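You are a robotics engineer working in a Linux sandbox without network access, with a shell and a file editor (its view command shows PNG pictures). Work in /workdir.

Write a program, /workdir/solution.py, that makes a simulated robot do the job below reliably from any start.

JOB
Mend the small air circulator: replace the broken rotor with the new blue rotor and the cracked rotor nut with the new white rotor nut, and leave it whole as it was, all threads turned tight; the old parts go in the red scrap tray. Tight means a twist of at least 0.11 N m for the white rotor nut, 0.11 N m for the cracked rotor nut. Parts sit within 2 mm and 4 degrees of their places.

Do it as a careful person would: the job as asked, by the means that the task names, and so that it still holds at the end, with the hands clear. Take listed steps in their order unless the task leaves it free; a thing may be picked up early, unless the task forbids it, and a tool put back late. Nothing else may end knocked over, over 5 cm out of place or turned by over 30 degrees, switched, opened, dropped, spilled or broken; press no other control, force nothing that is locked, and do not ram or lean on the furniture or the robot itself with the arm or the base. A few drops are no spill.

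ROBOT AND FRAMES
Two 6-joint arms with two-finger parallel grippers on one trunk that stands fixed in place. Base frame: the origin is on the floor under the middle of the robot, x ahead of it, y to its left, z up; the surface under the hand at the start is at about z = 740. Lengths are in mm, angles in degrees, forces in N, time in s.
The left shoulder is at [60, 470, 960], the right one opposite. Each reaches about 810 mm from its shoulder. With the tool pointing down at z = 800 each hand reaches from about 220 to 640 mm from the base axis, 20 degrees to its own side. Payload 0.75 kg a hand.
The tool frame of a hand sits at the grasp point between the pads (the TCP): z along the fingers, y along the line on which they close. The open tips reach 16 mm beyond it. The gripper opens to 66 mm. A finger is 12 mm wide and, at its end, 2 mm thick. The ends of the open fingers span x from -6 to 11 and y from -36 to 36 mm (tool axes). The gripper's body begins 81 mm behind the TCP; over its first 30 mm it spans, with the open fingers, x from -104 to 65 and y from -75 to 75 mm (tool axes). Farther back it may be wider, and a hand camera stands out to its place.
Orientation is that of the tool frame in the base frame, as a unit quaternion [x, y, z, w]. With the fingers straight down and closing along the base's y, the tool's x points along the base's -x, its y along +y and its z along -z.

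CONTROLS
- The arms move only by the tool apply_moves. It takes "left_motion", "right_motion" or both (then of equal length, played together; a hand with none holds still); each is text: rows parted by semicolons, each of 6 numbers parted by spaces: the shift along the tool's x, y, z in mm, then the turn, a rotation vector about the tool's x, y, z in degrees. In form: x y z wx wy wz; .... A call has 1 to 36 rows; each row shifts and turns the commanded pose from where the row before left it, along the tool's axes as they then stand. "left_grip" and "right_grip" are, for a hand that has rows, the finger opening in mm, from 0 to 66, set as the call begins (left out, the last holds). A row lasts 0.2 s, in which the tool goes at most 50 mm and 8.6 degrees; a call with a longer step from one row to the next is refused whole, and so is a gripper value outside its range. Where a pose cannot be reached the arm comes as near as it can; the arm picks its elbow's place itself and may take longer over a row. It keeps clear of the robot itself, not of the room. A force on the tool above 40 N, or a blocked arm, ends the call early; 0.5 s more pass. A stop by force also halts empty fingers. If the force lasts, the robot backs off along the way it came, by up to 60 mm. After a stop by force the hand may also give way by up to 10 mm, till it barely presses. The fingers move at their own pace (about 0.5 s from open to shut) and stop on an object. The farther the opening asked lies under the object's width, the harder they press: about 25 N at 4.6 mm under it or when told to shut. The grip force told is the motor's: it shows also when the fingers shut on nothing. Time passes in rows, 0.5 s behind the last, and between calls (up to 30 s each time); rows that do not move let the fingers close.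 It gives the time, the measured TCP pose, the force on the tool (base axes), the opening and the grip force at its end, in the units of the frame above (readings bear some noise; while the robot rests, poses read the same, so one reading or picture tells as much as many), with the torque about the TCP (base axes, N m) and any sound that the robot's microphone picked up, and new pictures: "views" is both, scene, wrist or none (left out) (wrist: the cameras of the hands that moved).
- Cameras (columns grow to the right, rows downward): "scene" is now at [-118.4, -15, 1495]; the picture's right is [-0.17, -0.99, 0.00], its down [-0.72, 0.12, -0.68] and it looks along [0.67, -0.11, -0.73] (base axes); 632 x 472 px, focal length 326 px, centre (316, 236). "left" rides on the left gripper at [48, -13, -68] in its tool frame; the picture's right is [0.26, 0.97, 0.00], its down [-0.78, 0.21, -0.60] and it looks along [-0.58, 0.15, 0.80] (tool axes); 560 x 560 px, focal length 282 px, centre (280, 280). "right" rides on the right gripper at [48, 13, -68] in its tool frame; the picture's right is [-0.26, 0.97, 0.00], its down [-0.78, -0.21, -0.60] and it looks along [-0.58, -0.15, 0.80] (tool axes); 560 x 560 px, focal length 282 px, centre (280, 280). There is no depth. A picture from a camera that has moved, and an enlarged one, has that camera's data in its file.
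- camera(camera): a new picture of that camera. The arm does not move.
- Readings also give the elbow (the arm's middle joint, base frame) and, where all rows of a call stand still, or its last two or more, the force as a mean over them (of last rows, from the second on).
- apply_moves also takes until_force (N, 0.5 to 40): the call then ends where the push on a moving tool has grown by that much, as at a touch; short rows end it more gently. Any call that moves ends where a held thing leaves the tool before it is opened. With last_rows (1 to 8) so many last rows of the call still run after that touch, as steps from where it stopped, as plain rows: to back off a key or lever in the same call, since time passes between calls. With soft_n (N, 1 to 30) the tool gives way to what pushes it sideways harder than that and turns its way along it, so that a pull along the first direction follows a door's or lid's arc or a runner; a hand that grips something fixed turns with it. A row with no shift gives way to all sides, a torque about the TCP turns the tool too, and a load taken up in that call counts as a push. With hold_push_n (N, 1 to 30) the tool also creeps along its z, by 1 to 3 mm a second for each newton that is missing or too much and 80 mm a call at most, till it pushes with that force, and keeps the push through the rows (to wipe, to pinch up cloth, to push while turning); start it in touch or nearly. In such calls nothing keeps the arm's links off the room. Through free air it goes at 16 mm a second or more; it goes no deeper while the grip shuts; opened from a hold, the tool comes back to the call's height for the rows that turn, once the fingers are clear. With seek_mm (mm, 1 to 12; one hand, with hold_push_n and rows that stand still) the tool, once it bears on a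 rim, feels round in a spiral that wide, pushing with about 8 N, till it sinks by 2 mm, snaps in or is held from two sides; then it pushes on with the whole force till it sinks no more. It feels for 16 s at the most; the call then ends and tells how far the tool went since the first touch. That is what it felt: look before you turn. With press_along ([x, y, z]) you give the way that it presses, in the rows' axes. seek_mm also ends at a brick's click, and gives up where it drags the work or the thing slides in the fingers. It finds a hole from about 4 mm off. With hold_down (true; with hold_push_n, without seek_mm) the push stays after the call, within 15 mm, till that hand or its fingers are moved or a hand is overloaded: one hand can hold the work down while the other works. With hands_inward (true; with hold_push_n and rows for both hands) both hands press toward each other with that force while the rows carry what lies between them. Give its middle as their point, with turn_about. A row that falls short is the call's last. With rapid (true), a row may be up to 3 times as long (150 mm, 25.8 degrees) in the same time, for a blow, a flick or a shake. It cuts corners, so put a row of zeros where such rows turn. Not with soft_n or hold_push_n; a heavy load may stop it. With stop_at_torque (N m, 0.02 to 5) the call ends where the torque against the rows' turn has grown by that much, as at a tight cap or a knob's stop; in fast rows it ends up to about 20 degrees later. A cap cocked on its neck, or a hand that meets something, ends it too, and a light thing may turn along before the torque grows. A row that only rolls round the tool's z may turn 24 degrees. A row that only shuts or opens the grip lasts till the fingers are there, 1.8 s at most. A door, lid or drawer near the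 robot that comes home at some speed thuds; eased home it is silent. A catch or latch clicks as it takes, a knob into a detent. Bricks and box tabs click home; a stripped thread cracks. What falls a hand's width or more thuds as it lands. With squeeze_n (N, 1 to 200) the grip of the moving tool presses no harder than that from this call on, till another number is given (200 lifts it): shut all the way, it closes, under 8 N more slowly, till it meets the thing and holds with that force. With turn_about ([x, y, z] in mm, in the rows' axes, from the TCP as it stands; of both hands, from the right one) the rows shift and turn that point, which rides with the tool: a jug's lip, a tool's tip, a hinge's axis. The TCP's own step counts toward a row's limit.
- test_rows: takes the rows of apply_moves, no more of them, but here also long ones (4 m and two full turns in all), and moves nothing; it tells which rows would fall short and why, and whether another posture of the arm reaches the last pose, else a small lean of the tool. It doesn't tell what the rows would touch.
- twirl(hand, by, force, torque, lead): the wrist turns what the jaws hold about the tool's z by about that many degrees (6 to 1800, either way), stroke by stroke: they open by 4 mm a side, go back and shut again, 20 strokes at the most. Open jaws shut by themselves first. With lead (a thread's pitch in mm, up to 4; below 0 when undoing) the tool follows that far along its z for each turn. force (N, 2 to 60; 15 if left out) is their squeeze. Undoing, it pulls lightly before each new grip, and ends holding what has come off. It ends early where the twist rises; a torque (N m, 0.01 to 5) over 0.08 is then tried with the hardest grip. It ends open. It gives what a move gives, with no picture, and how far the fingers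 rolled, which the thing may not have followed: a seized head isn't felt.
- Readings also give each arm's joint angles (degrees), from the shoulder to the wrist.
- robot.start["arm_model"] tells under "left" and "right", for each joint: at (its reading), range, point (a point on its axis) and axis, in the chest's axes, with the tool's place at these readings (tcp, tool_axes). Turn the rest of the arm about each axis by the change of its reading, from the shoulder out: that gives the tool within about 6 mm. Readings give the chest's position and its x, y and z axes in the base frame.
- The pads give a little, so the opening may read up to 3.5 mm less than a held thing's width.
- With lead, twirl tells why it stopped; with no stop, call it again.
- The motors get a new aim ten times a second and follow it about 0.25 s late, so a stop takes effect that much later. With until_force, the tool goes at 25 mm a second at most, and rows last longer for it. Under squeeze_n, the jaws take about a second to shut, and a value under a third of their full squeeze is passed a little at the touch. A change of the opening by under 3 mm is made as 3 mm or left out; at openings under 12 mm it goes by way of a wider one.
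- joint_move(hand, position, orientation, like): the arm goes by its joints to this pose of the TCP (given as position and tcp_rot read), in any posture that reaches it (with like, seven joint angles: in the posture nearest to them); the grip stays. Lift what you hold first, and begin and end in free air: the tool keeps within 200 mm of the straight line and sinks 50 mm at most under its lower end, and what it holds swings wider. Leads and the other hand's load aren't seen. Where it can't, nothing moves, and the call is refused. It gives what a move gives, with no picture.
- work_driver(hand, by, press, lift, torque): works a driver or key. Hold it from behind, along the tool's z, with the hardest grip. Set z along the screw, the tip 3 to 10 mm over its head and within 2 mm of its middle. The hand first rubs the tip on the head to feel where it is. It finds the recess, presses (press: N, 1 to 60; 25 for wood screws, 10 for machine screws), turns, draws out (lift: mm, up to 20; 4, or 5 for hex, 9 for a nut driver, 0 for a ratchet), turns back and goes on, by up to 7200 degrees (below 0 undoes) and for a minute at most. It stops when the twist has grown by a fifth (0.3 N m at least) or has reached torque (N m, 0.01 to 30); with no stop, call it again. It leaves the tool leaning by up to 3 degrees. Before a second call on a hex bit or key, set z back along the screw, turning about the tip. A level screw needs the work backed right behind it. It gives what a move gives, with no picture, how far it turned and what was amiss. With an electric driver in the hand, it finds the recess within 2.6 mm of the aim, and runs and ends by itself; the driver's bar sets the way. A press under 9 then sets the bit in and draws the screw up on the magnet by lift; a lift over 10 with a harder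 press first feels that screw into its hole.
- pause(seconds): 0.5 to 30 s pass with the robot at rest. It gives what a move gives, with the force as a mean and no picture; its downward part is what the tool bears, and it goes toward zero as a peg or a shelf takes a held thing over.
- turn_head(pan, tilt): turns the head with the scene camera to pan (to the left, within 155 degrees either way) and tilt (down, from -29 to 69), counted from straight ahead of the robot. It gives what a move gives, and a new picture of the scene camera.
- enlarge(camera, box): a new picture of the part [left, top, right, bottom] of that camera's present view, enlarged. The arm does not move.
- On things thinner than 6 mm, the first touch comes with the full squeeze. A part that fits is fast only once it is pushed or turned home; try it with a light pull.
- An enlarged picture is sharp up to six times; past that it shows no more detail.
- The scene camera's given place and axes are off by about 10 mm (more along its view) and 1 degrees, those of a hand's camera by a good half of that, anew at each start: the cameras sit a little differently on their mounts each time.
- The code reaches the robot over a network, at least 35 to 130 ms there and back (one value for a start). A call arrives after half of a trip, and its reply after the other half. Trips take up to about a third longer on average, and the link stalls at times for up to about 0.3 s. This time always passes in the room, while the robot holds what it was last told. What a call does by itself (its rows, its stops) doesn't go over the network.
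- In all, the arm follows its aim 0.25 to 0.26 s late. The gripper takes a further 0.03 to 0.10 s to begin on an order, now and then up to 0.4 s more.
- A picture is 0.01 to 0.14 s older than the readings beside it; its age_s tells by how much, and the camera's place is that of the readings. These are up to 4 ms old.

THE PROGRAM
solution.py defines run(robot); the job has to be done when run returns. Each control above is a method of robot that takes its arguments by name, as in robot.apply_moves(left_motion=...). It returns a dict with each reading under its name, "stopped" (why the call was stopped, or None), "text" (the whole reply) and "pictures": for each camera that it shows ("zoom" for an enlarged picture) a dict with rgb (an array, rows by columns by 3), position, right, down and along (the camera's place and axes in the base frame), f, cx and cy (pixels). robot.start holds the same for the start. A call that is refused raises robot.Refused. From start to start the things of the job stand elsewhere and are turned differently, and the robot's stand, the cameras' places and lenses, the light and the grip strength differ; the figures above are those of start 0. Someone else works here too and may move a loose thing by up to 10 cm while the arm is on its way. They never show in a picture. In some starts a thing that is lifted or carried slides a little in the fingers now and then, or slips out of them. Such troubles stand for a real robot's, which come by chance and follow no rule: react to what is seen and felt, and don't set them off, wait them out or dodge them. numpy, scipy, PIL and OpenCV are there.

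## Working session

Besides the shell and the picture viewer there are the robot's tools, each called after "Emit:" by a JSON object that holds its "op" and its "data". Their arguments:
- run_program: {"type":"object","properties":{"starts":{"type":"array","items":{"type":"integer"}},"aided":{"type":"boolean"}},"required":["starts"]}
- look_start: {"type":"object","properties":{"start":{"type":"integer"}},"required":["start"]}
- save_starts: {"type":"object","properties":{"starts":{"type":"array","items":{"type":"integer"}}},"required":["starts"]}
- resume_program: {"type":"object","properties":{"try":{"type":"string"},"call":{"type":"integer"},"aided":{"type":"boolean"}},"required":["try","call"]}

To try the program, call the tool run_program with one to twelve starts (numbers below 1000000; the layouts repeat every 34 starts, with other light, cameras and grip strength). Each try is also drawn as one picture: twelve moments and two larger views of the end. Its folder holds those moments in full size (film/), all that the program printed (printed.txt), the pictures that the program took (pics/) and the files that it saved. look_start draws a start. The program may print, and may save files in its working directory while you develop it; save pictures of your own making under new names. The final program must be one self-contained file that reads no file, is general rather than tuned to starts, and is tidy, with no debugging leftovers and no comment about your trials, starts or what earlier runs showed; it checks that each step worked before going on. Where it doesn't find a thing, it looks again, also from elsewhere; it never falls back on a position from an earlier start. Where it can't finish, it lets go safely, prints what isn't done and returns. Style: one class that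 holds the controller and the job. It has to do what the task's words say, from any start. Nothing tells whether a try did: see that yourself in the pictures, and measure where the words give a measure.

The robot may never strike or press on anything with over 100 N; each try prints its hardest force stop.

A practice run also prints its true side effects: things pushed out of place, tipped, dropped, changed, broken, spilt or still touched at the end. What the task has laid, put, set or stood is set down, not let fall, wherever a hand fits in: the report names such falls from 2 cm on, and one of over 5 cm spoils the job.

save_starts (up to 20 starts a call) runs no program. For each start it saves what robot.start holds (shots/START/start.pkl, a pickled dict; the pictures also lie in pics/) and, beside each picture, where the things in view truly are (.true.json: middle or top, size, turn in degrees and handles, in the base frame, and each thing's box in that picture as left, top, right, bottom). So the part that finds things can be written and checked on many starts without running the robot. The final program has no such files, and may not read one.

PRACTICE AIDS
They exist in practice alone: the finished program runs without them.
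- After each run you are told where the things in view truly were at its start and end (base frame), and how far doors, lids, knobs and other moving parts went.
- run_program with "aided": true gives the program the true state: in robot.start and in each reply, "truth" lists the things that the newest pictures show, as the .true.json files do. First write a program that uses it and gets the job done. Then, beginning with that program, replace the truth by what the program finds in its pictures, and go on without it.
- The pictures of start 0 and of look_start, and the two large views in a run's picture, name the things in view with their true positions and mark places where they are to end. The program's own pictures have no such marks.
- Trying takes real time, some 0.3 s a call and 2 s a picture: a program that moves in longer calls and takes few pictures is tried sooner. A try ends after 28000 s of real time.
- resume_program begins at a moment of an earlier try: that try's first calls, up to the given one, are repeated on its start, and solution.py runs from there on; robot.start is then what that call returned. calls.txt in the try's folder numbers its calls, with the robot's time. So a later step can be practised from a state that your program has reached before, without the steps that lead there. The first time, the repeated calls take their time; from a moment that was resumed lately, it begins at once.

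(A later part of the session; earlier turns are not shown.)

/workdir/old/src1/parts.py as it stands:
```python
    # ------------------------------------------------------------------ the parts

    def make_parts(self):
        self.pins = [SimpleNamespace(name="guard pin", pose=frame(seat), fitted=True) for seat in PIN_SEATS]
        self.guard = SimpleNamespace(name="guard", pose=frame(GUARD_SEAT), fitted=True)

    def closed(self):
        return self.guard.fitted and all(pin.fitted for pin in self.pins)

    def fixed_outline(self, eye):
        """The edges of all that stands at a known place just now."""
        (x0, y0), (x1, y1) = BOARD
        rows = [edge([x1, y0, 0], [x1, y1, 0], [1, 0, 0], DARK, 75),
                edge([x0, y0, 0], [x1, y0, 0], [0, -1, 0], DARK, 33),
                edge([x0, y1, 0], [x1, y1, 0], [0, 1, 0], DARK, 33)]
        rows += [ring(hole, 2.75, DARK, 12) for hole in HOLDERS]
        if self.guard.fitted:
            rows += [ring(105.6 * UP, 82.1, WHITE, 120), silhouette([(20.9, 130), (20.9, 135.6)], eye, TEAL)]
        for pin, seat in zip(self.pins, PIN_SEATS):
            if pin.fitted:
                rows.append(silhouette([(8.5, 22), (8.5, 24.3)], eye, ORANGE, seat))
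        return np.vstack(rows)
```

```bash
cd /workdir && cat src/parts.py
```

```text
    # ------------------------------------------------------------------ the things

    @staticmethod
    def make_thing(name, outline, pitch, state="fixed", seat=None, level=0, turns=(0,), grain=1.0, **sizes):
        """A thing that can be found by its outline, searched in steps of its pitch and at these turns.

        A part also has a radius, a height, the width and height of its grip, a seat in the fan
        the height over that seat at which it enters it, and how far in it must be to have found its way.
        """
        return SimpleNamespace(name=name, outline=outline, pitch=pitch, state=state, seat=seat, level=level,
                               turns=turns, grain=grain, pose=frame(level * UP), proud=0, refuted=[], **sizes)

    def make_parts(self):
        make = self.make_thing
        nut = dict(pitch=2.5, seat=100 * UP, grain=3, radius=14, height=18, width=24.2, grip=5, entry=10, bite=1.8,
                   pinch=0)
        rotor = dict(pitch=4, seat=72 * UP, turns=range(-36, 36, 6), radius=63, height=28, width=30.8, grip=18,
                     entry=38, bite=4, pinch=1.5)
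        self.fan = make("fan", self.fan_outline, 2, radius=101)
        self.lugs = make("lugs", self.lug_outline, 1.5)
        self.holders = [make("pin holder", holder_outline, 1, grain=1.5, radius=16) for _ in HOLDERS]
        for holder, place in zip(self.holders, HOLDERS):
            holder.pose = frame(place)
        self.tray = make("scrap tray", tray_outline, 8, "missing", turns=range(-90, 90, 6), grain=2.5, radius=85)
        self.pins = [make("guard pin", partial(silhouette, PIN, RED), 1.5, "fitted", lug + 93 * UP, grain=1.5,
                          radius=9, height=25, width=15.5, grip=16.5, entry=11, bite=6, pinch=1.5) for lug in LUGS]
        self.guard = make("guard", self.guard_outline, 3, "fitted", 94 * UP,
                          radius=101, height=42, width=40.7, grip=33, entry=7, bite=3.5, pinch=1.5)
        self.old_nut = make("cracked rotor nut", lambda eye: self.nut_outline(self.old_nut, RED, eye), state="fitted", **nut)
        self.new_nut = make("white rotor nut", lambda eye: self.nut_outline(self.new_nut, WHITE, eye), state="missing", **nut)
        self.old_rotor = make("broken rotor", partial(rotor_outline, YELLOW), state="fitted", **rotor)
        self.new_rotor = make("blue rotor", partial(rotor_outline, BLUE), state="missing", **rotor)
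        self.parts = [*self.pins, self.guard, self.old_nut, self.old_rotor, self.new_nut, self.new_rotor]
        self.follow_fan()

    def fan_outline(self, eye):
        if self.guard.state != "fitted":
            return np.vstack([rim_outline(100, 2.9), ring(100 * UP, 74.9, DARK, 60)])
        rows = rim_outline(104.2, 3.35)
        for pin, lug in zip(self.pins, LUGS):
            if pin.state == "fitted":
                head = far_side(ring(lug + 115.9 * UP, 8.5, ORANGE, 40), eye)
                rows = np.vstack([rows[norm((rows[:, :3] - lug)[:, :2], axis=1) > 13], head])
        return rows

    def lug_outline(self, eye):
        rows = self.fan_outline(eye)
        return rows[norm(rows[:, :2], axis=1) > 83]

    def guard_outline(self, eye):
        """The hub; in the hand also the rim, which is hard to tell from the pale table."""
        hub = far_side(ring(40.2 * UP, 20.9, TEAL, 60), eye)
        return np.vstack([hub, rim_outline(10.2, 3.35)]) if self.guard.state == "held" else hub

    @staticmethod
    def nut_outline(nut, colour, eye):
        """In the hand's shade a nut's own colour doesn't stand out."""
        return silhouette(NUT, ANY if nut.state == "held" else colour, eye)

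    def seat_of(self, part):
        return carry(self.fan.pose, part.seat)

    def follow_fan(self):
        for part in self.parts:
            if part.state == "fitted":
                part.pose, part.level = self.fan.pose @ frame(part.seat + part.proud * UP), part.seat[2] + part.proud

    def locate(self, view, thing, span):
        """Measure a standing thing within span of where it is believed to be. Tells whether it is there."""
        pose = upright(np.r_[thing.pose[:2, 3], thing.level], turn_of(thing.pose))
        pose = self.scan(view, thing, pose, span, thing.turns)[1]
        result = self.refine(view, thing, pose, len(thing.turns) > 1)
        if thing is self.fan:
            pose = self.scan(view, self.lugs, view.pose @ result.pose, 0, range(-35, 36))[1]
            turned = self.refine(view, thing, upright(np.r_[pose[:2, 3], 0], turn_of(pose)), True)
            if turned.hits >= result.hits + (6 if abs(turn_of(inv(pose) @ thing.pose)) > 3 else -3):
                result = turned
        found = result.hits >= 15 and result.share > 0.55 and result.odds < 25
        if found:
            thing.pose = view.pose @ result.pose
        if thing is self.fan:
            self.follow_fan()
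        return found

    def refine(self, view, thing, pose, turning):
        relative = inv(view.pose) @ pose
        distance = norm(carry(relative, thing.outline(inv(relative)[:3, 3])[:, :3]), axis=1).mean()
        return self.match(view, relative, thing.outline, [4, 4, 0.8, 0.3, 0.3, 4 if turning else 0.01],
                          max(4, 1.5 * thing.pitch * view.focal / distance), grain=thing.grain)

    def sight(self, arm, thing, span=10):
        """Take a picture from the hand and locate the thing in it."""
        view = self.look(arm, thing.pose[:3, 3] + 10 * UP if thing.radius < 20 else None)
        if arm.held:
            relative = inv(self.lens(arm, arm.fit)) @ arm.held.in_hand
            self.hide(view, carry(relative, arm.held.outline(inv(relative)[:3, 3])[:, :3]))
        return self.locate(view, thing, span)

    def confirm(self, arm, thing, span=14):
        if not self.sight(arm, thing, span):
            raise Setback("the %s isn't seen where it should be" % thing.name)

    def survey(self):
        """Measure the fan from above its middle, where both lugs show."""
        arm, pose = self.right, aim(self.fan.pose[:3, 3], turn_of(self.fan.pose))
        self.park(self.left)
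        self.travel(arm, self.raised(arm, pose, 175 if self.guard.state == "fitted" else 158))
        self.confirm(arm, self.fan)

    def measure_hold(self, arm):
        """Measure how the held part sits in the fingers. Tells whether it was seen."""
        part = arm.held
        view = self.look(arm, carry(self.tool(arm), self.pinch(part)) if part.radius < 20 else None)
        pinch = inv(part.in_hand) @ frame(self.pinch(part))
        jacobian = slopes(lambda x: step_of(pinch @ nudge(x) @ inv(pinch)), np.zeros(6))[1]
        spread = jacobian @ np.diag(np.square([2, 0.5, 2, 0.7, 3, 3 if part.radius > 20 else 1])) @ jacobian.T
        relative = inv(self.lens(arm, arm.fit)) @ part.in_hand
        for reach in (2, 5, 10):
            result = self.match(view, relative, part.outline, spread * reach / 2, reach * view.focal / 110,
                                grain=part.grain)
            if result.hits >= 15 and result.share > 0.6:
                part.in_hand = self.lens(arm, arm.fit) @ result.pose
                return True
        return False

    def lose(self, arm):
        """The held part is gone from the fingers: expect it straight below."""
        part, arm.held = arm.held, None
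        pose = self.tool(arm) @ part.in_hand
        part.state, part.level = "loose", self.floor(pose[:2, 3])
        if part in self.pins and norm(HOLDERS[:, :2] - pose[:2, 3], axis=1).min() < 4 and pose[2, 3] < 14:
            part.state, part.level = "stowed", 1
        if norm(self.seat_of(part)[:2] - pose[:2, 3]) < 6:
            part.state = "fitted"
        part.pose = upright(np.r_[pose[:2, 3], part.level], turn_of(pose))
        self.follow_fan()
        raise Setback("the %s slipped out of the fingers" % part.name)

    def search(self, thing):
        """Look for a missing thing all over the board: with the head first, then also from the hands."""
        for arm in self.arms:
            self.park(arm)
        views = [self.overview()]
        for arm, y in [(self.right, -190), (self.right, 30), (self.left, 250)] if thing.refuted else ():
            if arm.views and not arm.held:
                self.travel(arm, self.outlook(arm, np.array([-20.0, y, 0]), 0, 5, 240), grip=66)
                views.append(self.look(arm))
                self.park(arm)
        finds = [self.scan(view, thing, upright([x, y, self.floor([x, y])], turn_of(thing.pose)), 45, thing.turns[::2])
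                 for view in views for x in range(-160, 121, 70) for y in range(-490, 421, 70)]
        finds = [(score, pose) for score, pose in finds if norm((pose - self.fan.pose)[:2, 3]) > 95
                 and all(norm(pose[:2, 3] - place) > 15 for place in thing.refuted[1:])]
        score, pose = max(finds, key=lambda find: find[0])
        if score < 0.3:
            thing.refuted.append(self.fan.pose[:2, 3])
            raise Setback("the %s isn't seen" % thing.name)
        thing.pose, thing.level, thing.state = pose, self.floor(pose[:2, 3]), "loose"

    @staticmethod
    def floor(place):
        """The height of the board at this place, or that of the table beside it."""
        return 0 if (BOARD[0] < place[:2]).all() and (place[:2] < BOARD[1]).all() else GUARD_REST[2]

    # ------------------------------------------------------------------ planning

    @staticmethod
    def pinch(part):
        """The point between the pads that lies on the held part's axis."""
        return np.array([part.pinch, 0, 11.0])

    def grip_pose(self, part, place, heading, lean):
        """The tool's pose for holding the part upright with its foot at the place."""
        height = part.grip + 8 * np.sin(np.radians(lean)) + 5 * np.cos(np.radians(lean))
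        return aim(place + height * UP, heading, lean) @ frame(-self.pinch(part))

    @staticmethod
    def carry_pose(part, target, heading):
        """The tool's pose that stands the held part at the target; without a heading, turned like it, too."""
        tool = inv(part.in_hand)
        if heading is None:
            return target @ tool
        return upright(target[:3, 3], heading + 90 - bearing(tool[:3, 1])) @ tool

    def bulk(self, but):
        """Upright cylinders round all that stands about, but for one part."""
        rows = [np.c_[carry(self.fan.pose, FAN_BULK[:, :3] * [1, 1, 0])[:, :2], FAN_BULK[:, 2:]],
                [[x, y, 16, 12] for x, y, _ in HOLDERS]]
        rows += [[[*part.pose[:2, 3], part.radius, part.level + part.height]] for part in self.parts
                 if part is not but and (part.state in ("loose", "stowed") or part.state == "fitted" == self.guard.state)]
        return np.vstack(rows)

    def clearance(self, part, pose):
        """How far the open hand keeps from the tray's rim and from all else at this pose."""
        fingers = mirrored(FINGER_CORNERS + [0, part.width / 2 + 7, 0])
        points = carry(pose, np.vstack([fingers, mirrored(BODY_CORNERS)]))
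        bulk = self.bulk(part)
        beside = norm(points[:, None, :2] - bulk[:, :2], axis=2) - bulk[:, 2]
        return min(points[len(fingers):, 2].min() - 27, np.maximum(beside - 2, points[:, 2:] - bulk[:, 3]).min())

    def heading_for(self, arm, part, place, lean):
        """The most fitting heading at which the arm can hold the part at this place and above it, or None."""
        best = self.azimuth(arm, place)
        if part is self.guard:
            headings = [turn_of(self.fan.pose if place[2] > 50 else part.pose)]
        elif part in self.pins and place[2] > 50:
            headings = np.linspace(turn_of(self.fan.pose), best, 5)
        else:
            headings = best + np.array(sorted(range(-120, 121, 15), key=abs))
        poses = [self.grip_pose(part, place, heading, lean) for heading in headings]
        rooms = [10 if place[2] > 50 else min(self.clearance(part, pose), 10) for pose in poses]
        for k in sorted(range(len(poses)), key=lambda k: 0.4 * k - rooms[k]):
            if rooms[k] > 3 and all(self.joints_for(arm, shifted(poses[k], lift * UP)) is not None
                                    for lift in (part.entry + 20, 0)):
                return headings[k]
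        return None

    def plan(self, arm, part, places, leans=range(0, 51, 5)):
        """The least lean at which the arm can hold the part at all these places, with a heading for each."""
        for lean in leans:
            headings = [self.heading_for(arm, part, place, lean) for place in places]
            if None not in headings:
                return SimpleNamespace(lean=lean, headings=headings)
        return None

    def relay_spot(self, part):
        """A free spot on the board that both arms reach with upright fingers, or nearly so."""
        bulk = self.bulk(part)
        spots = [np.array([x, y, 0.0]) for x in range(-155, -50, 15) for y in range(-90, 300, 15)]
        spots.sort(key=lambda spot: max(norm(spot - self.mount(arm)[:3, 3]) for arm in self.arms))
        for spot in spots:
            room = min((norm(bulk[:, :2] - spot[:2], axis=1) - bulk[:, 2]).min(),
                       (np.abs(carry(inv(self.tray.pose), spot)[:2]) - TRAY).max())
            if room > part.radius + 20 and all(self.plan(arm, part, [spot], (0, 10, 20)) for arm in self.arms):
                return spot
        raise Setback("no room to pass the %s from hand to hand" % part.name)
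```

```bash
cd /workdir && cat src/job.py dev/tail.py dev/res.py dev/y1.py
```

```text
    # ------------------------------------------------------------------ handling

    def approach(self, arm, part, heading, lean):
        """Look at the part from just above, and bring the open fingers round it."""
        for _ in range(3):
            place = part.pose[:3, 3]
            pose = self.grip_pose(part, place, heading, lean)
            self.travel(arm, self.raised(arm, pose, pose[2, 3] + HOVER), grip=part.width + 14)
            if part.state == "fitted":
                self.confirm(arm, self.fan)
            if not self.sight(arm, part, 5 if part.state == "fitted" else 30):
                part.state = "missing"
                part.refuted.append(place[:2])
                raise Setback("the %s isn't where it was seen" % part.name)
            if norm(part.pose[:3, 3] - place) < 10:
                break
        part.refuted.clear()
        pose = self.grip_pose(part, part.pose[:3, 3], heading, lean)
        if part.level < 50 and self.clearance(part, pose) < 2:
            raise Setback("there is no room for the hand at the %s" % part.name)
        if not self.move(arm, pose) or norm(self.settle(arm, self.pinch(part), carry(pose, self.pinch(part)), 1, 4)) > 4:
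            raise Setback("the fingers met something on the way to the %s" % part.name)
        self.relax(arm)

    def shut_on(self, arm, part):
        self.set_grip(arm, 0)
        if abs(arm.gap - part.width) > 2.8:
            self.set_grip(arm, part.width + 14)
            raise Setback("the fingers didn't close on the %s" % part.name)

    def take_over(self, arm, part):
        """Note that the part now rides with the hand, midway between the pads."""
        part.in_hand = inv(self.tool(arm)) @ part.pose
        part.in_hand[1, 3] -= carry(part.in_hand, (part.grip + 5) * UP)[1]
        arm.held, part.state = part, "held"

    def pick(self, arm, part, plan):
        lift = part.entry + 15 if part.state in ("fitted", "stowed") else 15
        self.approach(arm, part, plan.headings[0], plan.lean)
        if part in self.pins and part.state == "fitted":
            self.unlatch(arm, part)
        else:
            self.shut_on(arm, part)
        self.take_over(arm, part)
        self.rise(arm, lift)

    def unlatch(self, arm, pin):
        """Free a pin from its catch without tipping the light fan, and take it by its head.

        Fingers that shut with their tips pressed on the lug squeeze the head upward; a gentle pull helps.
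        """
        point = self.pinch(pin)
        place = carry(self.grip_pose(pin, pin.pose[:3, 3], 0, pin.lean), point)
        for push in (8, 12, 16, 6, 10):
            self.sound = ""
            self.set_grip(arm, pin.width + 3.5)
            self.creep(arm, point, place - 6 * UP, push)
            low = carry(self.tool(arm), point)
            self.shut_on(arm, pin)
            for pull in range(0, 16, 3):
                if "pop" in self.sound or carry(self.tool(arm), point)[2] > low[2] + 5:
                    break
                self.creep(arm, point, low + UP, -pull)
            self.creep(arm, point, low + 2 * UP)
            self.set_grip(arm, pin.width + 3.5)
            if "pop" in self.sound:
                self.settle(arm, point, place + UP, 1.2, 4)
                self.shut_on(arm, pin)
            if "pop" in self.sound:
                pin.pose = shifted(pin.pose, UP)
                return
        raise Setback("the guard pin doesn't come loose")

    def release(self, arm, state, level):
        part, arm.held = arm.held, None
        pose = self.tool(arm) @ part.in_hand
        part.pose, part.level, part.state = upright(np.r_[pose[:2, 3], level], turn_of(pose)), level, state
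        self.set_grip(arm, part.width + 14)
        self.follow_fan()
        self.rise(arm, part.height - part.grip + 10)

    def set_down(self, arm, target, heading, state="loose"):
        part = arm.held
        self.travel(arm, shifted(self.carry_pose(part, target, heading), 30 * UP))
        self.measure_hold(arm)
        self.move(arm, shifted(self.carry_pose(part, target, heading), -0.5 * UP), pace=10, free=False)
        self.release(arm, state, target[2, 3])

    def insert(self, arm, host, seat, heading):
        """Bring the held part into its seat in the host. Where it is blocked, tap on the likeliest untried place."""
        part = arm.held
        self.travel(arm, shifted(self.carry_pose(part, host.pose @ frame(seat), heading), (part.entry + 15) * UP))
        if not self.measure_hold(arm):
            raise Setback("the %s isn't seen in the fingers" % part.name)
        if part is not self.guard:
            self.confirm(arm, host, 8)
        foot, mouth = part.in_hand[:3, 3], carry(host.pose, seat + part.entry * UP)
        self.move(arm, shifted(self.carry_pose(part, host.pose @ frame(seat), heading), (part.entry + 5) * UP))
        slant = self.levers(arm, foot)[:, 1] / self.levers(arm, foot)[2, 1]
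        places = np.array([[x, y, 0] for x in range(-12, 13) for y in range(-12, 13)]) / 3
        odds, drift = np.exp(-norm(places, axis=1) ** 2 / 3.5), np.zeros(3)
        for _ in range(9):
            offset = places[(np.exp(-norm(places[:, None] - places, axis=2) ** 4) @ odds).argmax()]
            self.settle(arm, foot, mouth + offset - drift + 3.5 * slant, 0.5, 6)
            self.creep(arm, foot, mouth + offset - drift - slant)
            above = self.lower(arm, foot, mouth + offset - (part.bite + 2.5) * UP, 3.5)
            landed = (carry(self.tool(arm), foot) - mouth) * [1, 1, 0]
            if above < 2.5 or self.holds_fast(arm):
                return
            odds *= 1 - 0.85 * np.exp(-norm(places - landed, axis=1) ** 4)
            drift += 0.4 * np.clip(landed - offset, -1, 1)
        raise Setback("the %s doesn't go into its place" % part.name)

    def holds_fast(self, arm):
        """Pull lightly on the held part. Tells whether it stayed; otherwise the hand is a little higher now."""
        foot = arm.held.in_hand[:3, 3]
        low = carry(self.tool(arm), foot)
        for pull in (0, 2, 4):
            self.creep(arm, foot, low + 5 * UP, -pull)
            if carry(self.tool(arm), foot)[2] > low[2] + 2.8:
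                return False
        self.relax(arm)
        return True

    def need(self, arm, part, places, leans=range(0, 51, 5)):
        plan = self.plan(arm, part, places, leans)
        if plan is None:
            raise Setback("the %s hand finds no way to hold the %s" % (arm.name, part.name))
        self.park(self.left if arm is self.right else self.right)
        return plan

    def carry_to(self, arm, part, place):
        """Pick the part up unless it is in the hand. Gives the heading for holding it at the place."""
        if arm.held is not part:
            if part.state == "missing":
                self.search(part)
            plan = self.need(arm, part, [part.pose[:3, 3], place])
            part.lean = plan.lean
            self.pick(arm, part, plan)
        return self.need(arm, part, [place], [part.lean]).headings[0]

    def bring_within_reach(self, arm, part, place, leans):
        """Have a part stand where this arm can pick it up for the place, moving it with either arm if need be."""
        if part.state == "missing":
            self.search(part)
        if arm.held is part and not self.plan(arm, part, [place], [part.lean]):
            carrier = arm
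        elif arm.held is part or part.state != "held" and self.plan(arm, part, [part.pose[:3, 3], place], leans):
            return
        else:
            plans = [(plan.lean, k) for k, other in enumerate(self.arms)
                     if (plan := self.plan(other, part, [part.pose[:3, 3]]))]
            carrier = next((other for other in self.arms if other.held is part), None)
            if carrier is None and not plans:
                raise Setback("neither hand can get at the %s" % part.name)
            carrier = carrier or self.arms[min(plans)[1]]
        spot = self.relay_spot(part)
        self.set_down(carrier, frame(spot), self.carry_to(carrier, part, spot))

    # ------------------------------------------------------------------ the nuts

    def sweep(self, nut):
        """The lean, and the first and last heading of the widest stroke that the arm can make on the shaft."""
        arm, place = self.right, self.seat_of(nut)
        middle = self.azimuth(arm, place)
        for lean, half in ((0, 135), (8, 75), (12, 65), (16, 55), (24, 45)):
            if all(self.joints_for(arm, self.grip_pose(nut, place + 12 * UP, middle + turn, lean)) is not None
                   for turn in (-half, 0, half)):
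                return lean, middle - half, middle + half
        raise Setback("the shaft is out of reach")

    def twist(self, nut, start, end, lean, push=0, pace=21, **options):
        """Turn the hand about the nut's axis from one heading to another. Tells whether it got there."""
        arm = self.right
        path = [self.joints_for(arm, self.grip_pose(nut, nut.pose[:3, 3], heading, lean))
                for heading in np.linspace(start, end, int(abs(end - start) / pace) + 2)]
        if any(q is None for q in path):
            raise Setback("the shaft is out of reach")
        path = np.array(path[:1] * (2 if push else 0) + path) + (arm.q - path[0]) * [1, 1, 1, 1, 1, 0]
        return self.follow(arm, path, wound=self.winding(arm, self.pinch(nut), push), rapid=True, **options)

    def swing_back(self, nut, start, end, lean):
        """Let go of the nut, turn the open hand back and centre it for the next stroke."""
        arm, point = self.right, self.pinch(nut)
        self.relax(arm)
        self.set_grip(arm, nut.width + 14)
        self.twist(nut, start, end, lean)
        self.sight(arm, self.fan, 6)
        self.settle(arm, point, carry(self.grip_pose(nut, nut.pose[:3, 3], end, lean), point), 0.8, 4)
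        self.relax(arm)

    def follow_thread(self, nut, turn):
        nut.proud = np.clip(nut.proud + turn / 360 * THREAD_PITCH, 0, THREAD_LENGTH)
        self.follow_fan()

    def wrench(self, nut, turn, push):
        """Turn the nut a little while pressing the fan down. Gives how far the fan turned along."""
        arm, (lean, first, last) = self.right, self.sweep(nut)
        start, before = (first + last - turn) / 2, turn_of(self.fan.pose)
        self.approach(arm, nut, start, lean)
        self.shut_on(arm, nut)
        self.twist(nut, start, start + turn, lean, push, pace=4)
        self.relax(arm)
        self.set_grip(arm, nut.width + 14)
        self.survey()
        return wrapped(turn_of(self.fan.pose) - before)

    def unscrew(self):
        arm, nut = self.right, self.old_nut
        if nut.state != "fitted":
            return
        self.survey()
        for push in (10, 16, 22) if nut.proud == 0 else ():
            turned = self.wrench(nut, 28, push)
            if turned < 8:
                break
            self.wrench(nut, -turned, 0)
        lean, first, last = self.sweep(nut)
        self.approach(arm, nut, first, lean)
        turns = nut.proud / THREAD_PITCH
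        while turns < 2 * THREAD_LENGTH / THREAD_PITCH:
            self.shut_on(arm, nut)
            self.twist(nut, first, last, lean, 8)
            self.follow_thread(nut, last - first)
            turns += (last - first) / 360
            if turns > THREAD_LENGTH / THREAD_PITCH + 0.7 and self.comes_off(nut, lean):
                return
            self.swing_back(nut, last, first, lean)
        raise Setback("the cracked nut doesn't come off")

    def comes_off(self, nut, lean):
        """Lift the gripped nut a little, and keep it if the fan stays behind."""
        arm, low = self.right, self.tool(self.right)
        self.take_over(arm, nut)
        self.rise(arm, 10)
        if self.tool(arm)[2, 3] > low[2, 3] + 5 and self.sight(arm, self.fan, 4):
            nut.lean = lean
            self.rise(arm, 12)
            return True
        self.move(arm, low, free=False)
        arm.held, nut.state = None, "fitted"
        return False

    def screw_on(self):
        """Run the white nut down till its twist shows it tight, and find it tight again under a new grip."""
        arm, nut = self.right, self.new_nut
        self.survey()
        lean, first, last = self.sweep(nut)
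        self.approach(arm, nut, last, lean)
        tight = False
        for _ in range(int(10 * 360 / (last - first))):
            self.shut_on(arm, nut)
            end = first
            if nut.proud - (last - first) / 360 * THREAD_PITCH > 0.5:
                self.turn_down(nut, last, first, lean, 21)
            else:
                was_tight = tight
                end, tight = self.feel_down(nut, last, first, lean, 3 if tight else 10)
                if was_tight and tight and last - end < 40:
                    self.relax(arm)
                    self.set_grip(arm, nut.width + 14)
                    return
            self.swing_back(nut, end, last, lean)
        raise Setback("the white nut doesn't get tight")

    def turn_down(self, nut, start, end, lean, pace):
        """Turn the nut on with the fan pressed down. Gives its twist beyond the wrist's usual friction."""
        self.twist(nut, start, end, lean, 10, pace)
        self.follow_thread(nut, end - start)
        self.twists.append(self.now["right_ft_torque"][2])
        return self.twists[-1] - np.median(self.twists)

    def feel_down(self, nut, start, end, lean, step):
        """Make a stroke in short steps till the twist is high, or stays raised as the fan slips.

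        Gives the last heading, and whether that happened.
        """
        heading, raised = start, 0
        while heading - step >= end:
            twist = self.turn_down(nut, heading, heading - step, lean, 8)
            heading, raised = heading - step, raised + step if twist > TIGHT else 0
            if twist > 1.8 * TIGHT or raised > 22:
                return heading, True
            step = 3.5 if twist > 0.6 * TIGHT else min(2 * step, 10)
        return heading, False

    # ------------------------------------------------------------------ the steps

    def prepare(self):
        for arm in self.arms:
            self.park(arm)
        if not self.right.views:
            self.find_fan()
            self.calibrate(self.right, RIGHT_OUTLOOKS)
            self.park(self.right)
        if not self.left.views:
            self.calibrate(self.left, LEFT_OUTLOOKS)
        for thing in (self.new_nut, self.new_rotor, self.tray):
            self.search(thing)

    def draw_pin(self, pin, holder):
        arm = self.right
        heading = self.carry_to(arm, pin, holder.pose[:3, 3] + UP)
        self.insert(arm, holder, UP, heading)
        self.lower(arm, pin.in_hand[:3, 3], holder.pose[:3, 3] + 2 * UP, 3)
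        self.release(arm, "stowed", 1)

    def lay_guard_aside(self):
        self.carry_to(self.right, self.guard, GUARD_REST)
        self.set_down(self.right, upright(GUARD_REST, turn_of(self.fan.pose)), None)

    def scrap(self, part, offset):
        arm = self.left
        self.bring_within_reach(arm, part, carry(self.tray.pose, offset), range(0, 36, 5))
        heading = self.carry_to(arm, part, carry(self.tray.pose, offset))
        self.travel(arm, shifted(self.carry_pose(part, self.tray.pose @ frame(offset), heading), 130 * UP))
        if not self.locate(self.overview(), self.tray, 110):
            self.search(self.tray)
            raise Setback("the scrap tray isn't where it was seen")
        self.set_down(arm, self.tray.pose @ frame(offset), heading, "scrapped")

    def fit_rotor(self):
        arm, rotor = self.right, self.new_rotor
        self.bring_within_reach(arm, rotor, self.seat_of(rotor), range(0, 21, 5))
        heading = self.carry_to(arm, rotor, self.seat_of(rotor))
        self.insert(arm, self.fan, rotor.seat, heading)
        self.move(arm, self.carry_pose(rotor, frame(self.seat_of(rotor)), heading), pace=6, free=False)
        self.release(arm, "fitted", rotor.seat[2])

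    def start_nut(self):
        arm, nut = self.right, self.new_nut
        self.bring_within_reach(arm, nut, self.seat_of(nut), range(0, 21, 5))
        heading = self.carry_to(arm, nut, self.seat_of(nut))
        self.insert(arm, self.fan, nut.seat, heading)
        nut.pose = self.tool(arm) @ nut.in_hand
        self.twist(nut, heading, heading - 40, nut.lean, 3, pace=8)
        if not self.holds_fast(arm):
            raise Setback("the white nut doesn't take the thread")
        nut.proud = THREAD_LENGTH - 40 / 360 * THREAD_PITCH
        self.release(arm, "fitted", nut.seat[2])

    def fit_guard(self):
        arm, guard = self.right, self.guard
        if arm.held is not guard:
            self.survey()
        self.carry_to(arm, guard, self.seat_of(guard))
        self.insert(arm, self.fan, guard.seat, None)
        self.lower(arm, guard.in_hand[:3, 3], self.seat_of(guard) - 2 * UP, 3)
        if abs(turn_of(self.fan.pose)) > 4:
            guard.pose, self.fan.pose = self.tool(arm) @ guard.in_hand, frame(self.fan.pose[:3, 3])
            self.twist(guard, turn_of(guard.pose), 0, guard.lean, 2, pace=4)
            self.relax(arm)
        self.release(arm, "fitted", guard.seat[2])

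    def fit_pin(self, pin):
        arm = self.right
        heading = self.carry_to(arm, pin, self.seat_of(pin))
        self.insert(arm, self.fan, pin.seat, heading)
        self.sound = ""
        place = carry(self.tool(arm), pin.in_hand[:3, 3])
        for force in (4, 10, 16, 24):
            if "snap" not in self.sound:
                self.lower(arm, pin.in_hand[:3, 3], np.r_[place[:2], pin.seat[2] - 2], force, 0)
        self.relax(arm)
        self.release(arm, "fitted", pin.seat[2])
        if "snap" not in self.sound:
            self.press_pin(pin, heading)

    def press_pin(self, pin, heading):
        arm, top = self.right, self.seat_of(pin) + 24.5 * UP
        tip = np.array([3 + min(pin.lean / 2, 5), 0, 16])
        pose = aim(top, heading, pin.lean) @ frame(-tip)
        self.travel(arm, self.raised(arm, pose, pose[2, 3] + 16), grip=0)
        self.settle(arm, tip, top + 8 * UP, 1, 4)
        for force in (8, 16, 24):
            if "snap" not in self.sound:
                self.lower(arm, tip, top - 3 * UP, force, 0)
        self.rise(arm, 20)

    def steps(self):
        near, far = self.pins
        return [("finding the fan and the parts", self.prepare),
                ("drawing the first guard pin", partial(self.draw_pin, near, self.holders[1])),
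                ("drawing the second guard pin", partial(self.draw_pin, far, self.holders[0])),
                ("lifting off the guard", self.lay_guard_aside),
                ("unscrewing the cracked nut", self.unscrew),
                ("putting the cracked nut in the tray", partial(self.scrap, self.old_nut, [-75, 0, 4])),
                ("putting the broken rotor in the tray", partial(self.scrap, self.old_rotor, [30, 0, 4])),
                ("fitting the blue rotor", self.fit_rotor),
                ("setting the white nut on the shaft", self.start_nut),
                ("screwing the white nut tight", self.screw_on),
                ("fitting the guard", self.fit_guard),
                ("fitting the second guard pin", partial(self.fit_pin, far)),
                ("fitting the first guard pin", partial(self.fit_pin, near))]


    def withdraw(self):
        """After a setback, stop pressing and bring both hands clear of the work."""
        for arm in self.arms:
            if self.tool(arm)[2, 3] < 150:
                self.relax(arm)
                if not arm.held and arm.gap > 5:
                    self.set_grip(arm, min(arm.gap + 5, 66))
                self.rise(arm, 40)

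    def attempt(self, name, step):
        for _ in range(4):
            try:
                step()
                return True
            except Setback as setback:
                print("While %s: %s." % (name, setback))
                self.withdraw()
        return False

import pickle, sys, time, traceback, os
np.set_printoptions(precision=1,suppress=True,linewidth=200)
class Logged:
    def __init__(self, robot):
        self._r=robot; self.start=robot.start; self.Refused=robot.Refused
        self.log=[('start',{},self._strip(robot.start),None)]; self.tag=None; self.base=0
    def _strip(self,r):
        d=dict(r)
        if d.get('pictures'): d['pictures']={c:{k:v for k,v in p.items() if k!='rgb'} for c,p in d['pictures'].items()}
        return d
    def n(self): return self.base+len(self.log)-1
    def __getattr__(self,n):
        f=getattr(self._r,n)
        def g(**k):
            r=f(**k); self.log.append((n,k,self._strip(r),self.tag))
            if r.get('stopped'): print('  STOP',self.n(),n,r['stopped'][:110])
            snd=[l for l in r.get('text','').split('\n') if 'sound' in l.lower() or 'heard' in l.lower()]
            if snd: print('  SOUND',self.n(),r.get('heard'))
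            return r
        return g
    def save(self): pickle.dump(self.log,open('log.pkl','wb'))
def things(s): return [s.fan,s.tray,*s.holders,*s.parts]
def dump(s,name='state'):
    T=things(s)
    d=dict(head=s.head_error,origin=s.origin,greys=s.greys,true0=s.true0,n=s.robot.n(),arms=[{k:v for k,v in vars(a).items() if k!='held'}|{'held':[i for i,t in enumerate(T) if t is a.held]} for a in s.arms],
           things=[{k:v for k,v in vars(t).items() if k in('pose','state','level','proud','refuted','in_hand','lean','idle_twist')} for t in T])
    pickle.dump(d,open(name+'.pkl','wb'));print('== dump',name,'call',s.robot.n(),'t',s.now['t'])
def load(s,f):
    d=pickle.load(open('/workdir/runs/'+f+'.pkl','rb'));T=things(s);s.origin,s.greys,s.true0=d['origin'],d['greys'],d['true0']
    s.head_error=d.get('head',np.eye(4))
    if s.robot: s.robot.base=d['n']
    for t,x in zip(T,d['things']): vars(t).update(x)
    for a,x in zip(s.arms,d['arms']): vars(a).update(x);a.wound=x.get('wound',0);a.friction=x.get('friction',FRICTION.copy());a.held=T[x['held'][0]] if x['held'] else None
TN={'guard':'front guard','fan':'small fan body','scrap tray':'red scrap tray'}
def truth(s,name,near=None):
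    L=[(np.r_[t['centre'][:2],t['foot_top_z'][0]]-s.true0,t['yaw'],t['tilt']) for t in s.robot.log[-1][2].get('truth',[]) if t['name']==TN.get(name,name) and 'centre' in t]
    if near is not None: L=sorted(L,key=lambda x:norm(x[0]-near))[:1]
    return ' '.join('%s y%d t%d'%(p.round().astype(int).tolist(),y+90,t) for p,y,t in L)
def tr(s,*names):
    s.call('camera',camera='scene');return ' | '.join(n+' '+truth(s,n) for n in names)
def ps(P): return '%s y%.1f t%.1f'%(P[:3,3],turn_of(P),np.degrees(np.arccos(min(1,P[2,2]))))
def st(s,a,p=np.zeros(3)):
    return '%d pt %s lag %s F %s Mz %.2f gap %.1f'%(s.robot.n(),carry(s.tool(a),p),a.command-s.aim_for(a,a.q),np.array(s.now[a.name+'_wrist_force']),s.now[a.name+'_ft_torque'][2],a.gap)
def spy(s,verbose=True):
    last={};M=Mender
    def match(view,relative,shape,*a,**k):
        r=M.match(s,view,relative,shape,*a,**k);last.update(r=r,view=view,shape=shape,rs=last.get('rs',[])[-3:]+[r]);return r
    def show():
        r=last['r'];return 'h%d s%.2f o%.0f'%(r.hits,r.share,r.odds)
    def save(tag):
        v,r=last['view'],last['r'];im=np.clip(v.image*s.greys[v.camera],0,255)[...,::-1].astype(np.uint8).copy()
        for u in s.project(v,carry(r.pose,last['shape'](inv(r.pose)[:3,3])[:,:3])):
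            if abs(u).max()<2000: cv2.circle(im,(int(u[0]),int(u[1])),1,(0,255,0) if s.shown(v,u) else (0,0,255),-1)
        cv2.imwrite('o_%03d_%s.jpg'%(s.robot.n(),tag.replace(' ','_')),im)
        raw=np.clip(v.image*s.greys[v.camera],0,255)[...,::-1].round().astype(np.uint8)
        pickle.dump(dict(view={k:x for k,x in vars(v).items() if k not in('image','hidden')},png=cv2.imencode('.png',raw)[1],hid=cv2.imencode('.png',v.hidden)[1],grey=s.greys[v.camera],tag=tag,pose=r.pose,before=last.get('before')),open('o_%03d.pkl'%s.robot.n(),'wb'))
    def locate(view,thing,span):
        last['before']=dict(pose=thing.pose,level=thing.level,span=span,states=[p.state for p in s.parts])
        ok=M.locate(s,view,thing,span)
        if thing is s.fan: last['r']=min(last['rs'][-2:],key=lambda r:norm(view.pose@r.pose-thing.pose))
        save(thing.name)
        print('  ',s.robot.n(),'loc' if ok else 'NOLOC',thing.name,show(),ps(view.pose@last['r'].pose),'T',truth(s,thing.name,thing.pose[:3,3]));return ok
    def measure_hold(arm):
        p=arm.held;b=p.in_hand;last['before']=dict(in_hand=b,lens=s.lens(arm,arm.fit),states=[p.state for p in s.parts]);ok=M.measure_hold(s,arm);save('held '+p.name)
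        print('  ',s.robot.n(),'hold' if ok else 'NOHOLD',p.name,show(),'d',step_of(p.in_hand@inv(b))[3:],p.in_hand[:3,3]-b[:3,3],ps(s.tool(arm)@p.in_hand),'T',truth(s,p.name,(s.tool(arm)@p.in_hand)[:3,3]));return ok
    def sight_scene(arm,view):
        last['before']=None;ok=M.sight_scene(s,arm,view);save('cal');print('%s%d/%.2f'%('' if ok else 'NO',last['r'].hits,last['r'].share),end=' ');return ok
    def search(t):
        M.search(s,t);print('   search',t.name,ps(t.pose),'T',truth(s,t.name))
    def plan(arm,part,places,leans=range(0,51,5)):
        return M.plan(s,arm,part,places,leans)
    def approach(arm,part,heading,lean):
        print('  ',s.robot.n(),'approach',arm.name,part.name,'hd %.0f lean %d'%(heading,lean));M.approach(s,arm,part,heading,lean)
    def shut_on(arm,part):
        try: M.shut_on(s,arm,part)
        finally:
            if part.state!='fitted' or 'nut' not in part.name or VERBOSE: print('   shut',st(s,arm,s.pinch(part)))
    def creep(arm,point,goal,push=0):
        r=M.creep(s,arm,point,goal,push)
        if sys._getframe(1).f_code.co_name!='settle': print('  ',s.robot.n(),'creep',goal,push,'err',carry(s.tool(arm),point)-goal,'Fz',s.now[arm.name+'_wrist_force'][2])
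        else: errs.append(carry(s.tool(arm),point)-goal)
        return r
    errs=[]
    def settle(arm,point,goal,slack=.6,tries=10):
        errs.clear();e0=carry(s.tool(arm),point)-goal;r=M.settle(s,arm,point,goal,slack,tries)
        if slack<.6: print('   settle',e0,len(errs),*errs[-2:],'fr',(arm.friction*100).astype(int))
        return r
    def twist(nut,start,end,lean,push=0,pace=21,**o):
        r=M.twist(s,nut,start,end,lean,push,pace,**o)
        if s.right.gap<30 and abs(end-start)<11 and s.now['right_ft_torque'][2]<np.median(s.twists+[.08])+.1: print('%.2f'%s.now['right_ft_torque'][2],end=' ')
        elif s.right.gap<30 or nut is s.guard: print('   tw',s.robot.n(),'%.0f'%(end-start),'p%.1f'%nut.proud,carry(s.tool(s.right),s.pinch(nut))-nut.pose[:3,3],'Mz',s.now['right_ft_torque'][2],'j6 %.2f'%((s.right.command-s.right.q)[5]),tr(s,nut.name,'fan') if VERBOSE and 'white' in nut.name else '')
        return r
    def lose(arm):
        print('   LOSE',arm.held.name,ps(s.tool(arm)@arm.held.in_hand));M.lose(s,arm)
    for f in (lose,match,locate,measure_hold,sight_scene,search,approach,shut_on,creep,twist,settle): setattr(s,f.__name__,f)
VERBOSE=False
def go(s,first=0,last=99):
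    for k,(name,step) in list(enumerate(s.steps()))[first:last]:
        print('##',k,name)
        def noisy():
            try: step()
            except Setback as e:
                print('  SETBACK',s.robot.n(),[(p.name,p.state,ps(p.pose),truth(s,p.name)) for p in s.parts if p.state=='missing' or p.name in str(e) and 'slipped' in str(e)]);raise
        if not s.attempt(name,noisy): print('GAVE UP');return
        dump(s,'s%02d'%(k+1))
    for a in s.arms: s.park(a)
def run(robot):
    r=Logged(robot); out=sys.stdout; sys.stdout=open('out.txt','w',buffering=1); t0=time.time()
    try:
        s=Mender(r);spy(s);s.true0=np.array([[*t['centre'][:2],749] for t in s.now.get('truth',[]) if t['name']=='small fan body']+[[0,0,749]])[0]
        main(s)
    except Exception: traceback.print_exc(file=sys.stdout)
    finally: print('real time',round(time.time()-t0),'cpu',round(time.process_time()));r.save(); sys.stdout.close(); sys.stdout=out
import glob
def resume(s):
    """find the dump that matches this moment"""
    if s.now['t']<1: return 0
    L=[]
    for f in sorted(glob.glob('/workdir/runs/*/s[01]*.pkl'))[::-1]:
        d=pickle.load(open(f,'rb'));L.append((abs(d['arms'][1]['q']-s.right.q).max()+abs(d['arms'][0]['q']-s.left.q).max(),len(L),f))
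    e,_,f=min(L);print('resumed',f[14:],e)
    if e>2: raise Exception('no dump')
    load(s,f[14:-4]);return int(f[-6:-4])
def main(s):
    go(s,resume(s),LAST)
LAST=14;VERBOSE=True
```

```bash
cd /workdir && cat dev/t_plan.py dev/off.py dev/sub.py dev/lay.py; python3 dev/t_plan.py
```

```text
exec(open('/workdir/dev/off.py').read())
import json
for i in range(34):
    th=[]
    for c in ('scene','left','right'): th+=json.load(open(f'/workdir/shots/{i}/pics/000_{c}.true.json'))['things']
    g=lambda n:[t for t in th if t['name']==n and 'centre' in t][0]
    s=Mender(SimpleNamespace(start=pickle.load(open(f'/workdir/shots/{i}/start.pkl','rb'))))
    s.origin=np.r_[g('small fan body')['centre'][:2],749]
    for t,n in((s.new_nut,'white rotor nut'),(s.new_rotor,'blue rotor'),(s.tray,'red scrap tray')):
        t.pose=upright(np.r_[np.array(g(n)['centre'][:2])-s.origin[:2],0],g(n)['yaw']+90);t.state='loose'
    s.guard.state='loose';s.guard.pose=upright(GUARD_REST);s.guard.level=-9
    for p,h in zip(s.pins,HOLDERS): p.state='stowed';p.pose=frame(h+UP);p.level=1
    o='%d %s sw%d'%(i,s.origin[:2].astype(int),s.sweep(s.old_nut)[0])
    for p in(s.new_rotor,s.new_nut):
        d=s.plan(s.right,p,[p.pose[:3,3],s.seat_of(p)],range(0,21,5))
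        o+=' | %s '%p.pose[:2,3].astype(int)+('direct %d h%d'%(d.lean,d.headings[0]-s.azimuth(s.right,p.pose[:3,3])) if d else 'relay %s'%[getattr(s.plan(a,p,[p.pose[:3,3]]),'lean',None) for a in s.arms])
        p.state='fitted'
    print(o.replace('  ',' '))
"""offline helpers"""
import sys,pickle,glob,subprocess,numpy as np,cv2
sys.path.insert(0,'/workdir')
src=''.join(open('/workdir/src/%s.py'%n).read() for n in('head','motion','vision','parts','job'))+open('/workdir/dev/tail.py').read()
exec(src)
def mk(run):
    L=pickle.load(open('/workdir/runs/%s/log.pkl'%run,'rb'))
    st=L[0][2]
    if 'arm_model' not in st: st=dict(st,arm_model=pickle.load(open('/workdir/shots/0/start.pkl','rb'))['arm_model'])
    s=Mender(SimpleNamespace(start=st));s.robot=None
    return s,L
def lview(f):
    d=pickle.load(open(f,'rb'));v=SimpleNamespace(**d['view']);v.image=cv2.imdecode(d['png'],1)[...,::-1].astype(np.float32)/d['grey'];v.hidden=cv2.imdecode(d['hid'],0);return d,v
def sub(p,*pairs):
    p='/workdir/src/%s.py'%p if '/' not in p else p
    t=open(p).read()
    for a,b in zip(pairs[::2],pairs[1::2]):
        assert t.count(a)==1,(p,t.count(a),a)
        t=t.replace(a,b)
    open(p,'w').write(t)
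import json,numpy as np,pickle
for i in range(34):
    th=[]
    for c in ('scene','left','right'):
        th+=json.load(open(f'shots/{i}/pics/000_{c}.true.json'))['things']
    def g(n):
        for t in th:
            if t['name']==n and 'centre' in t: return t
    s=pickle.load(open(f'shots/{i}/start.pkl','rb'))
    f=np.array(g('small fan body')['centre']);o=''
    for n in ('white rotor nut','blue rotor','red scrap tray','fan parts board'):
        t=g(n)
        if t is None: o+=' None';continue
        p=np.array(t['centre']);o+=' | %s y%d R%d L%d'%((p-f)[:2].astype(int).tolist(),t['yaw'],np.hypot(p[0]-60,p[1]+470),np.hypot(p[0]-60,p[1]-470)) if n!='fan parts board' else ''
    print(i,f[:2].astype(int).tolist(),g('small fan body')['yaw'],'R%d'%np.hypot(f[0]-60,f[1]+470),o)
0 [ 470 -235] sw0 | [ 50 174] direct 10 h-15 | [-144  2] direct 10 h0
1 [420 -85] sw0 | [ 50 174] relay [0, None] | [ -41 -150] direct 10 h60
2 [ 470 -185] sw0 | [ 50 174] relay [25, None] | [-180 -186] direct 0 h0
3 [ 420 -185] sw0 | [ 50 174] direct 10 h-30 | [ -27 -188] direct 0 h15
4 [ 520 -235] sw0 | [ 50 174] relay [None, None] | [ -92 -202] direct 0 h-15
5 [ 470 -135] sw0 | [ 50 174] relay [15, None] | [-167 -65] direct 0 h15
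6 [420 -85] sw0 | [ 50 174] relay [0, None] | [ 37 -177] direct 0 h-45
7 [470 -35] sw12 | [ 50 174] relay [0, None] | [-160 -192] direct 10 h-30
8 [ 470 -135] sw0 | [ 50 174] relay [15, None] | [-88 141] direct 0 h45
9 [ 420 -185] sw0 | [ 50 174] direct 10 h-30 | [  7 -161] direct 0 h-60
10 [ 470 -135] sw0 | [ 50 174] relay [15, None] | [-153 -87] direct 0 h30
11 [ 420 -135] sw0 | [-49 191] direct 10 h-15 | [-147 -81] direct 0 h30
12 [ 520 -235] sw0 | [ 50 174] relay [None, None] | [ -21 -162] direct 0 h-75
13 [420 -85] sw0 | [ 50 174] relay [0, None] | [ -94 -169] direct 0 h-30
14 [ 420 -235] sw0 | [ 50 174] direct 0 h0 | [ -37 -172] direct 0 h15
15 [420 -85] sw0 | [ 50 174] relay [0, None] | [ 39 -183] direct 0 h29
16 [ 470 -135] sw0 | [ 50 174] relay [15, None] | [-169  24] direct 0 h-15
17 [ 520 -185] sw0 | [ 50 174] relay [35, None] | [-133  70] direct 10 h-30
18 [ 470 -135] sw0 | [ 50 174] relay [15, None] | [-173 -36] direct 0 h15
19 [420 -85] sw0 | [ 50 174] relay [0, None] | [ -21 -180] direct 0 h0
20 [470 -85] sw0 | [ 29 183] relay [0, None] | [-135 -22] direct 15 h-45
21 [ 420 -185] sw0 | [ 50 174] direct 10 h-30 | [-57 164] direct 0 h30
22 [ 520 -185] sw0 | [ 50 174] relay [35, None] | [-115 -143] direct 0 h75
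23 [ 420 -185] sw0 | [ 50 174] direct 10 h-30 | [ -24 -134] direct 20 h14
24 [ 470 -185] sw0 | [ 50 174] relay [25, None] | [ -30 -183] direct 0 h15
25 [420 -85] sw0 | [ 50 174] relay [0, None] | [-141 -138] direct 0 h30
26 [470 -35] sw12 | [ 50 174] relay [0, None] | [ 20 -178] direct 10 h15
27 [ 470 -135] sw0 | [ 50 174] relay [15, None] | [-157 -78] direct 0 h29
28 [470 -85] sw0 | [ 50 174] relay [5, None] | [ 13 -137] direct 20 h15
29 [420 -85] sw0 | [ 50 174] relay [0, None] | [ -32 -179] direct 0 h0
30 [ 570 -185] sw8 | [ -2 183] relay [30, 40] | [ 16 -135] direct 20 h45
31 [ 520 -135] sw0 | [-35 185] relay [5, 25] | [-154 -193] direct 0 h0
32 [ 470 -135] sw0 | [ 50 174] relay [15, None] | [-178 -121] direct 0 h0
33 [470 -35] sw12 | [ 50 174] relay [0, None] | [-149  30] direct 10 h-30
```

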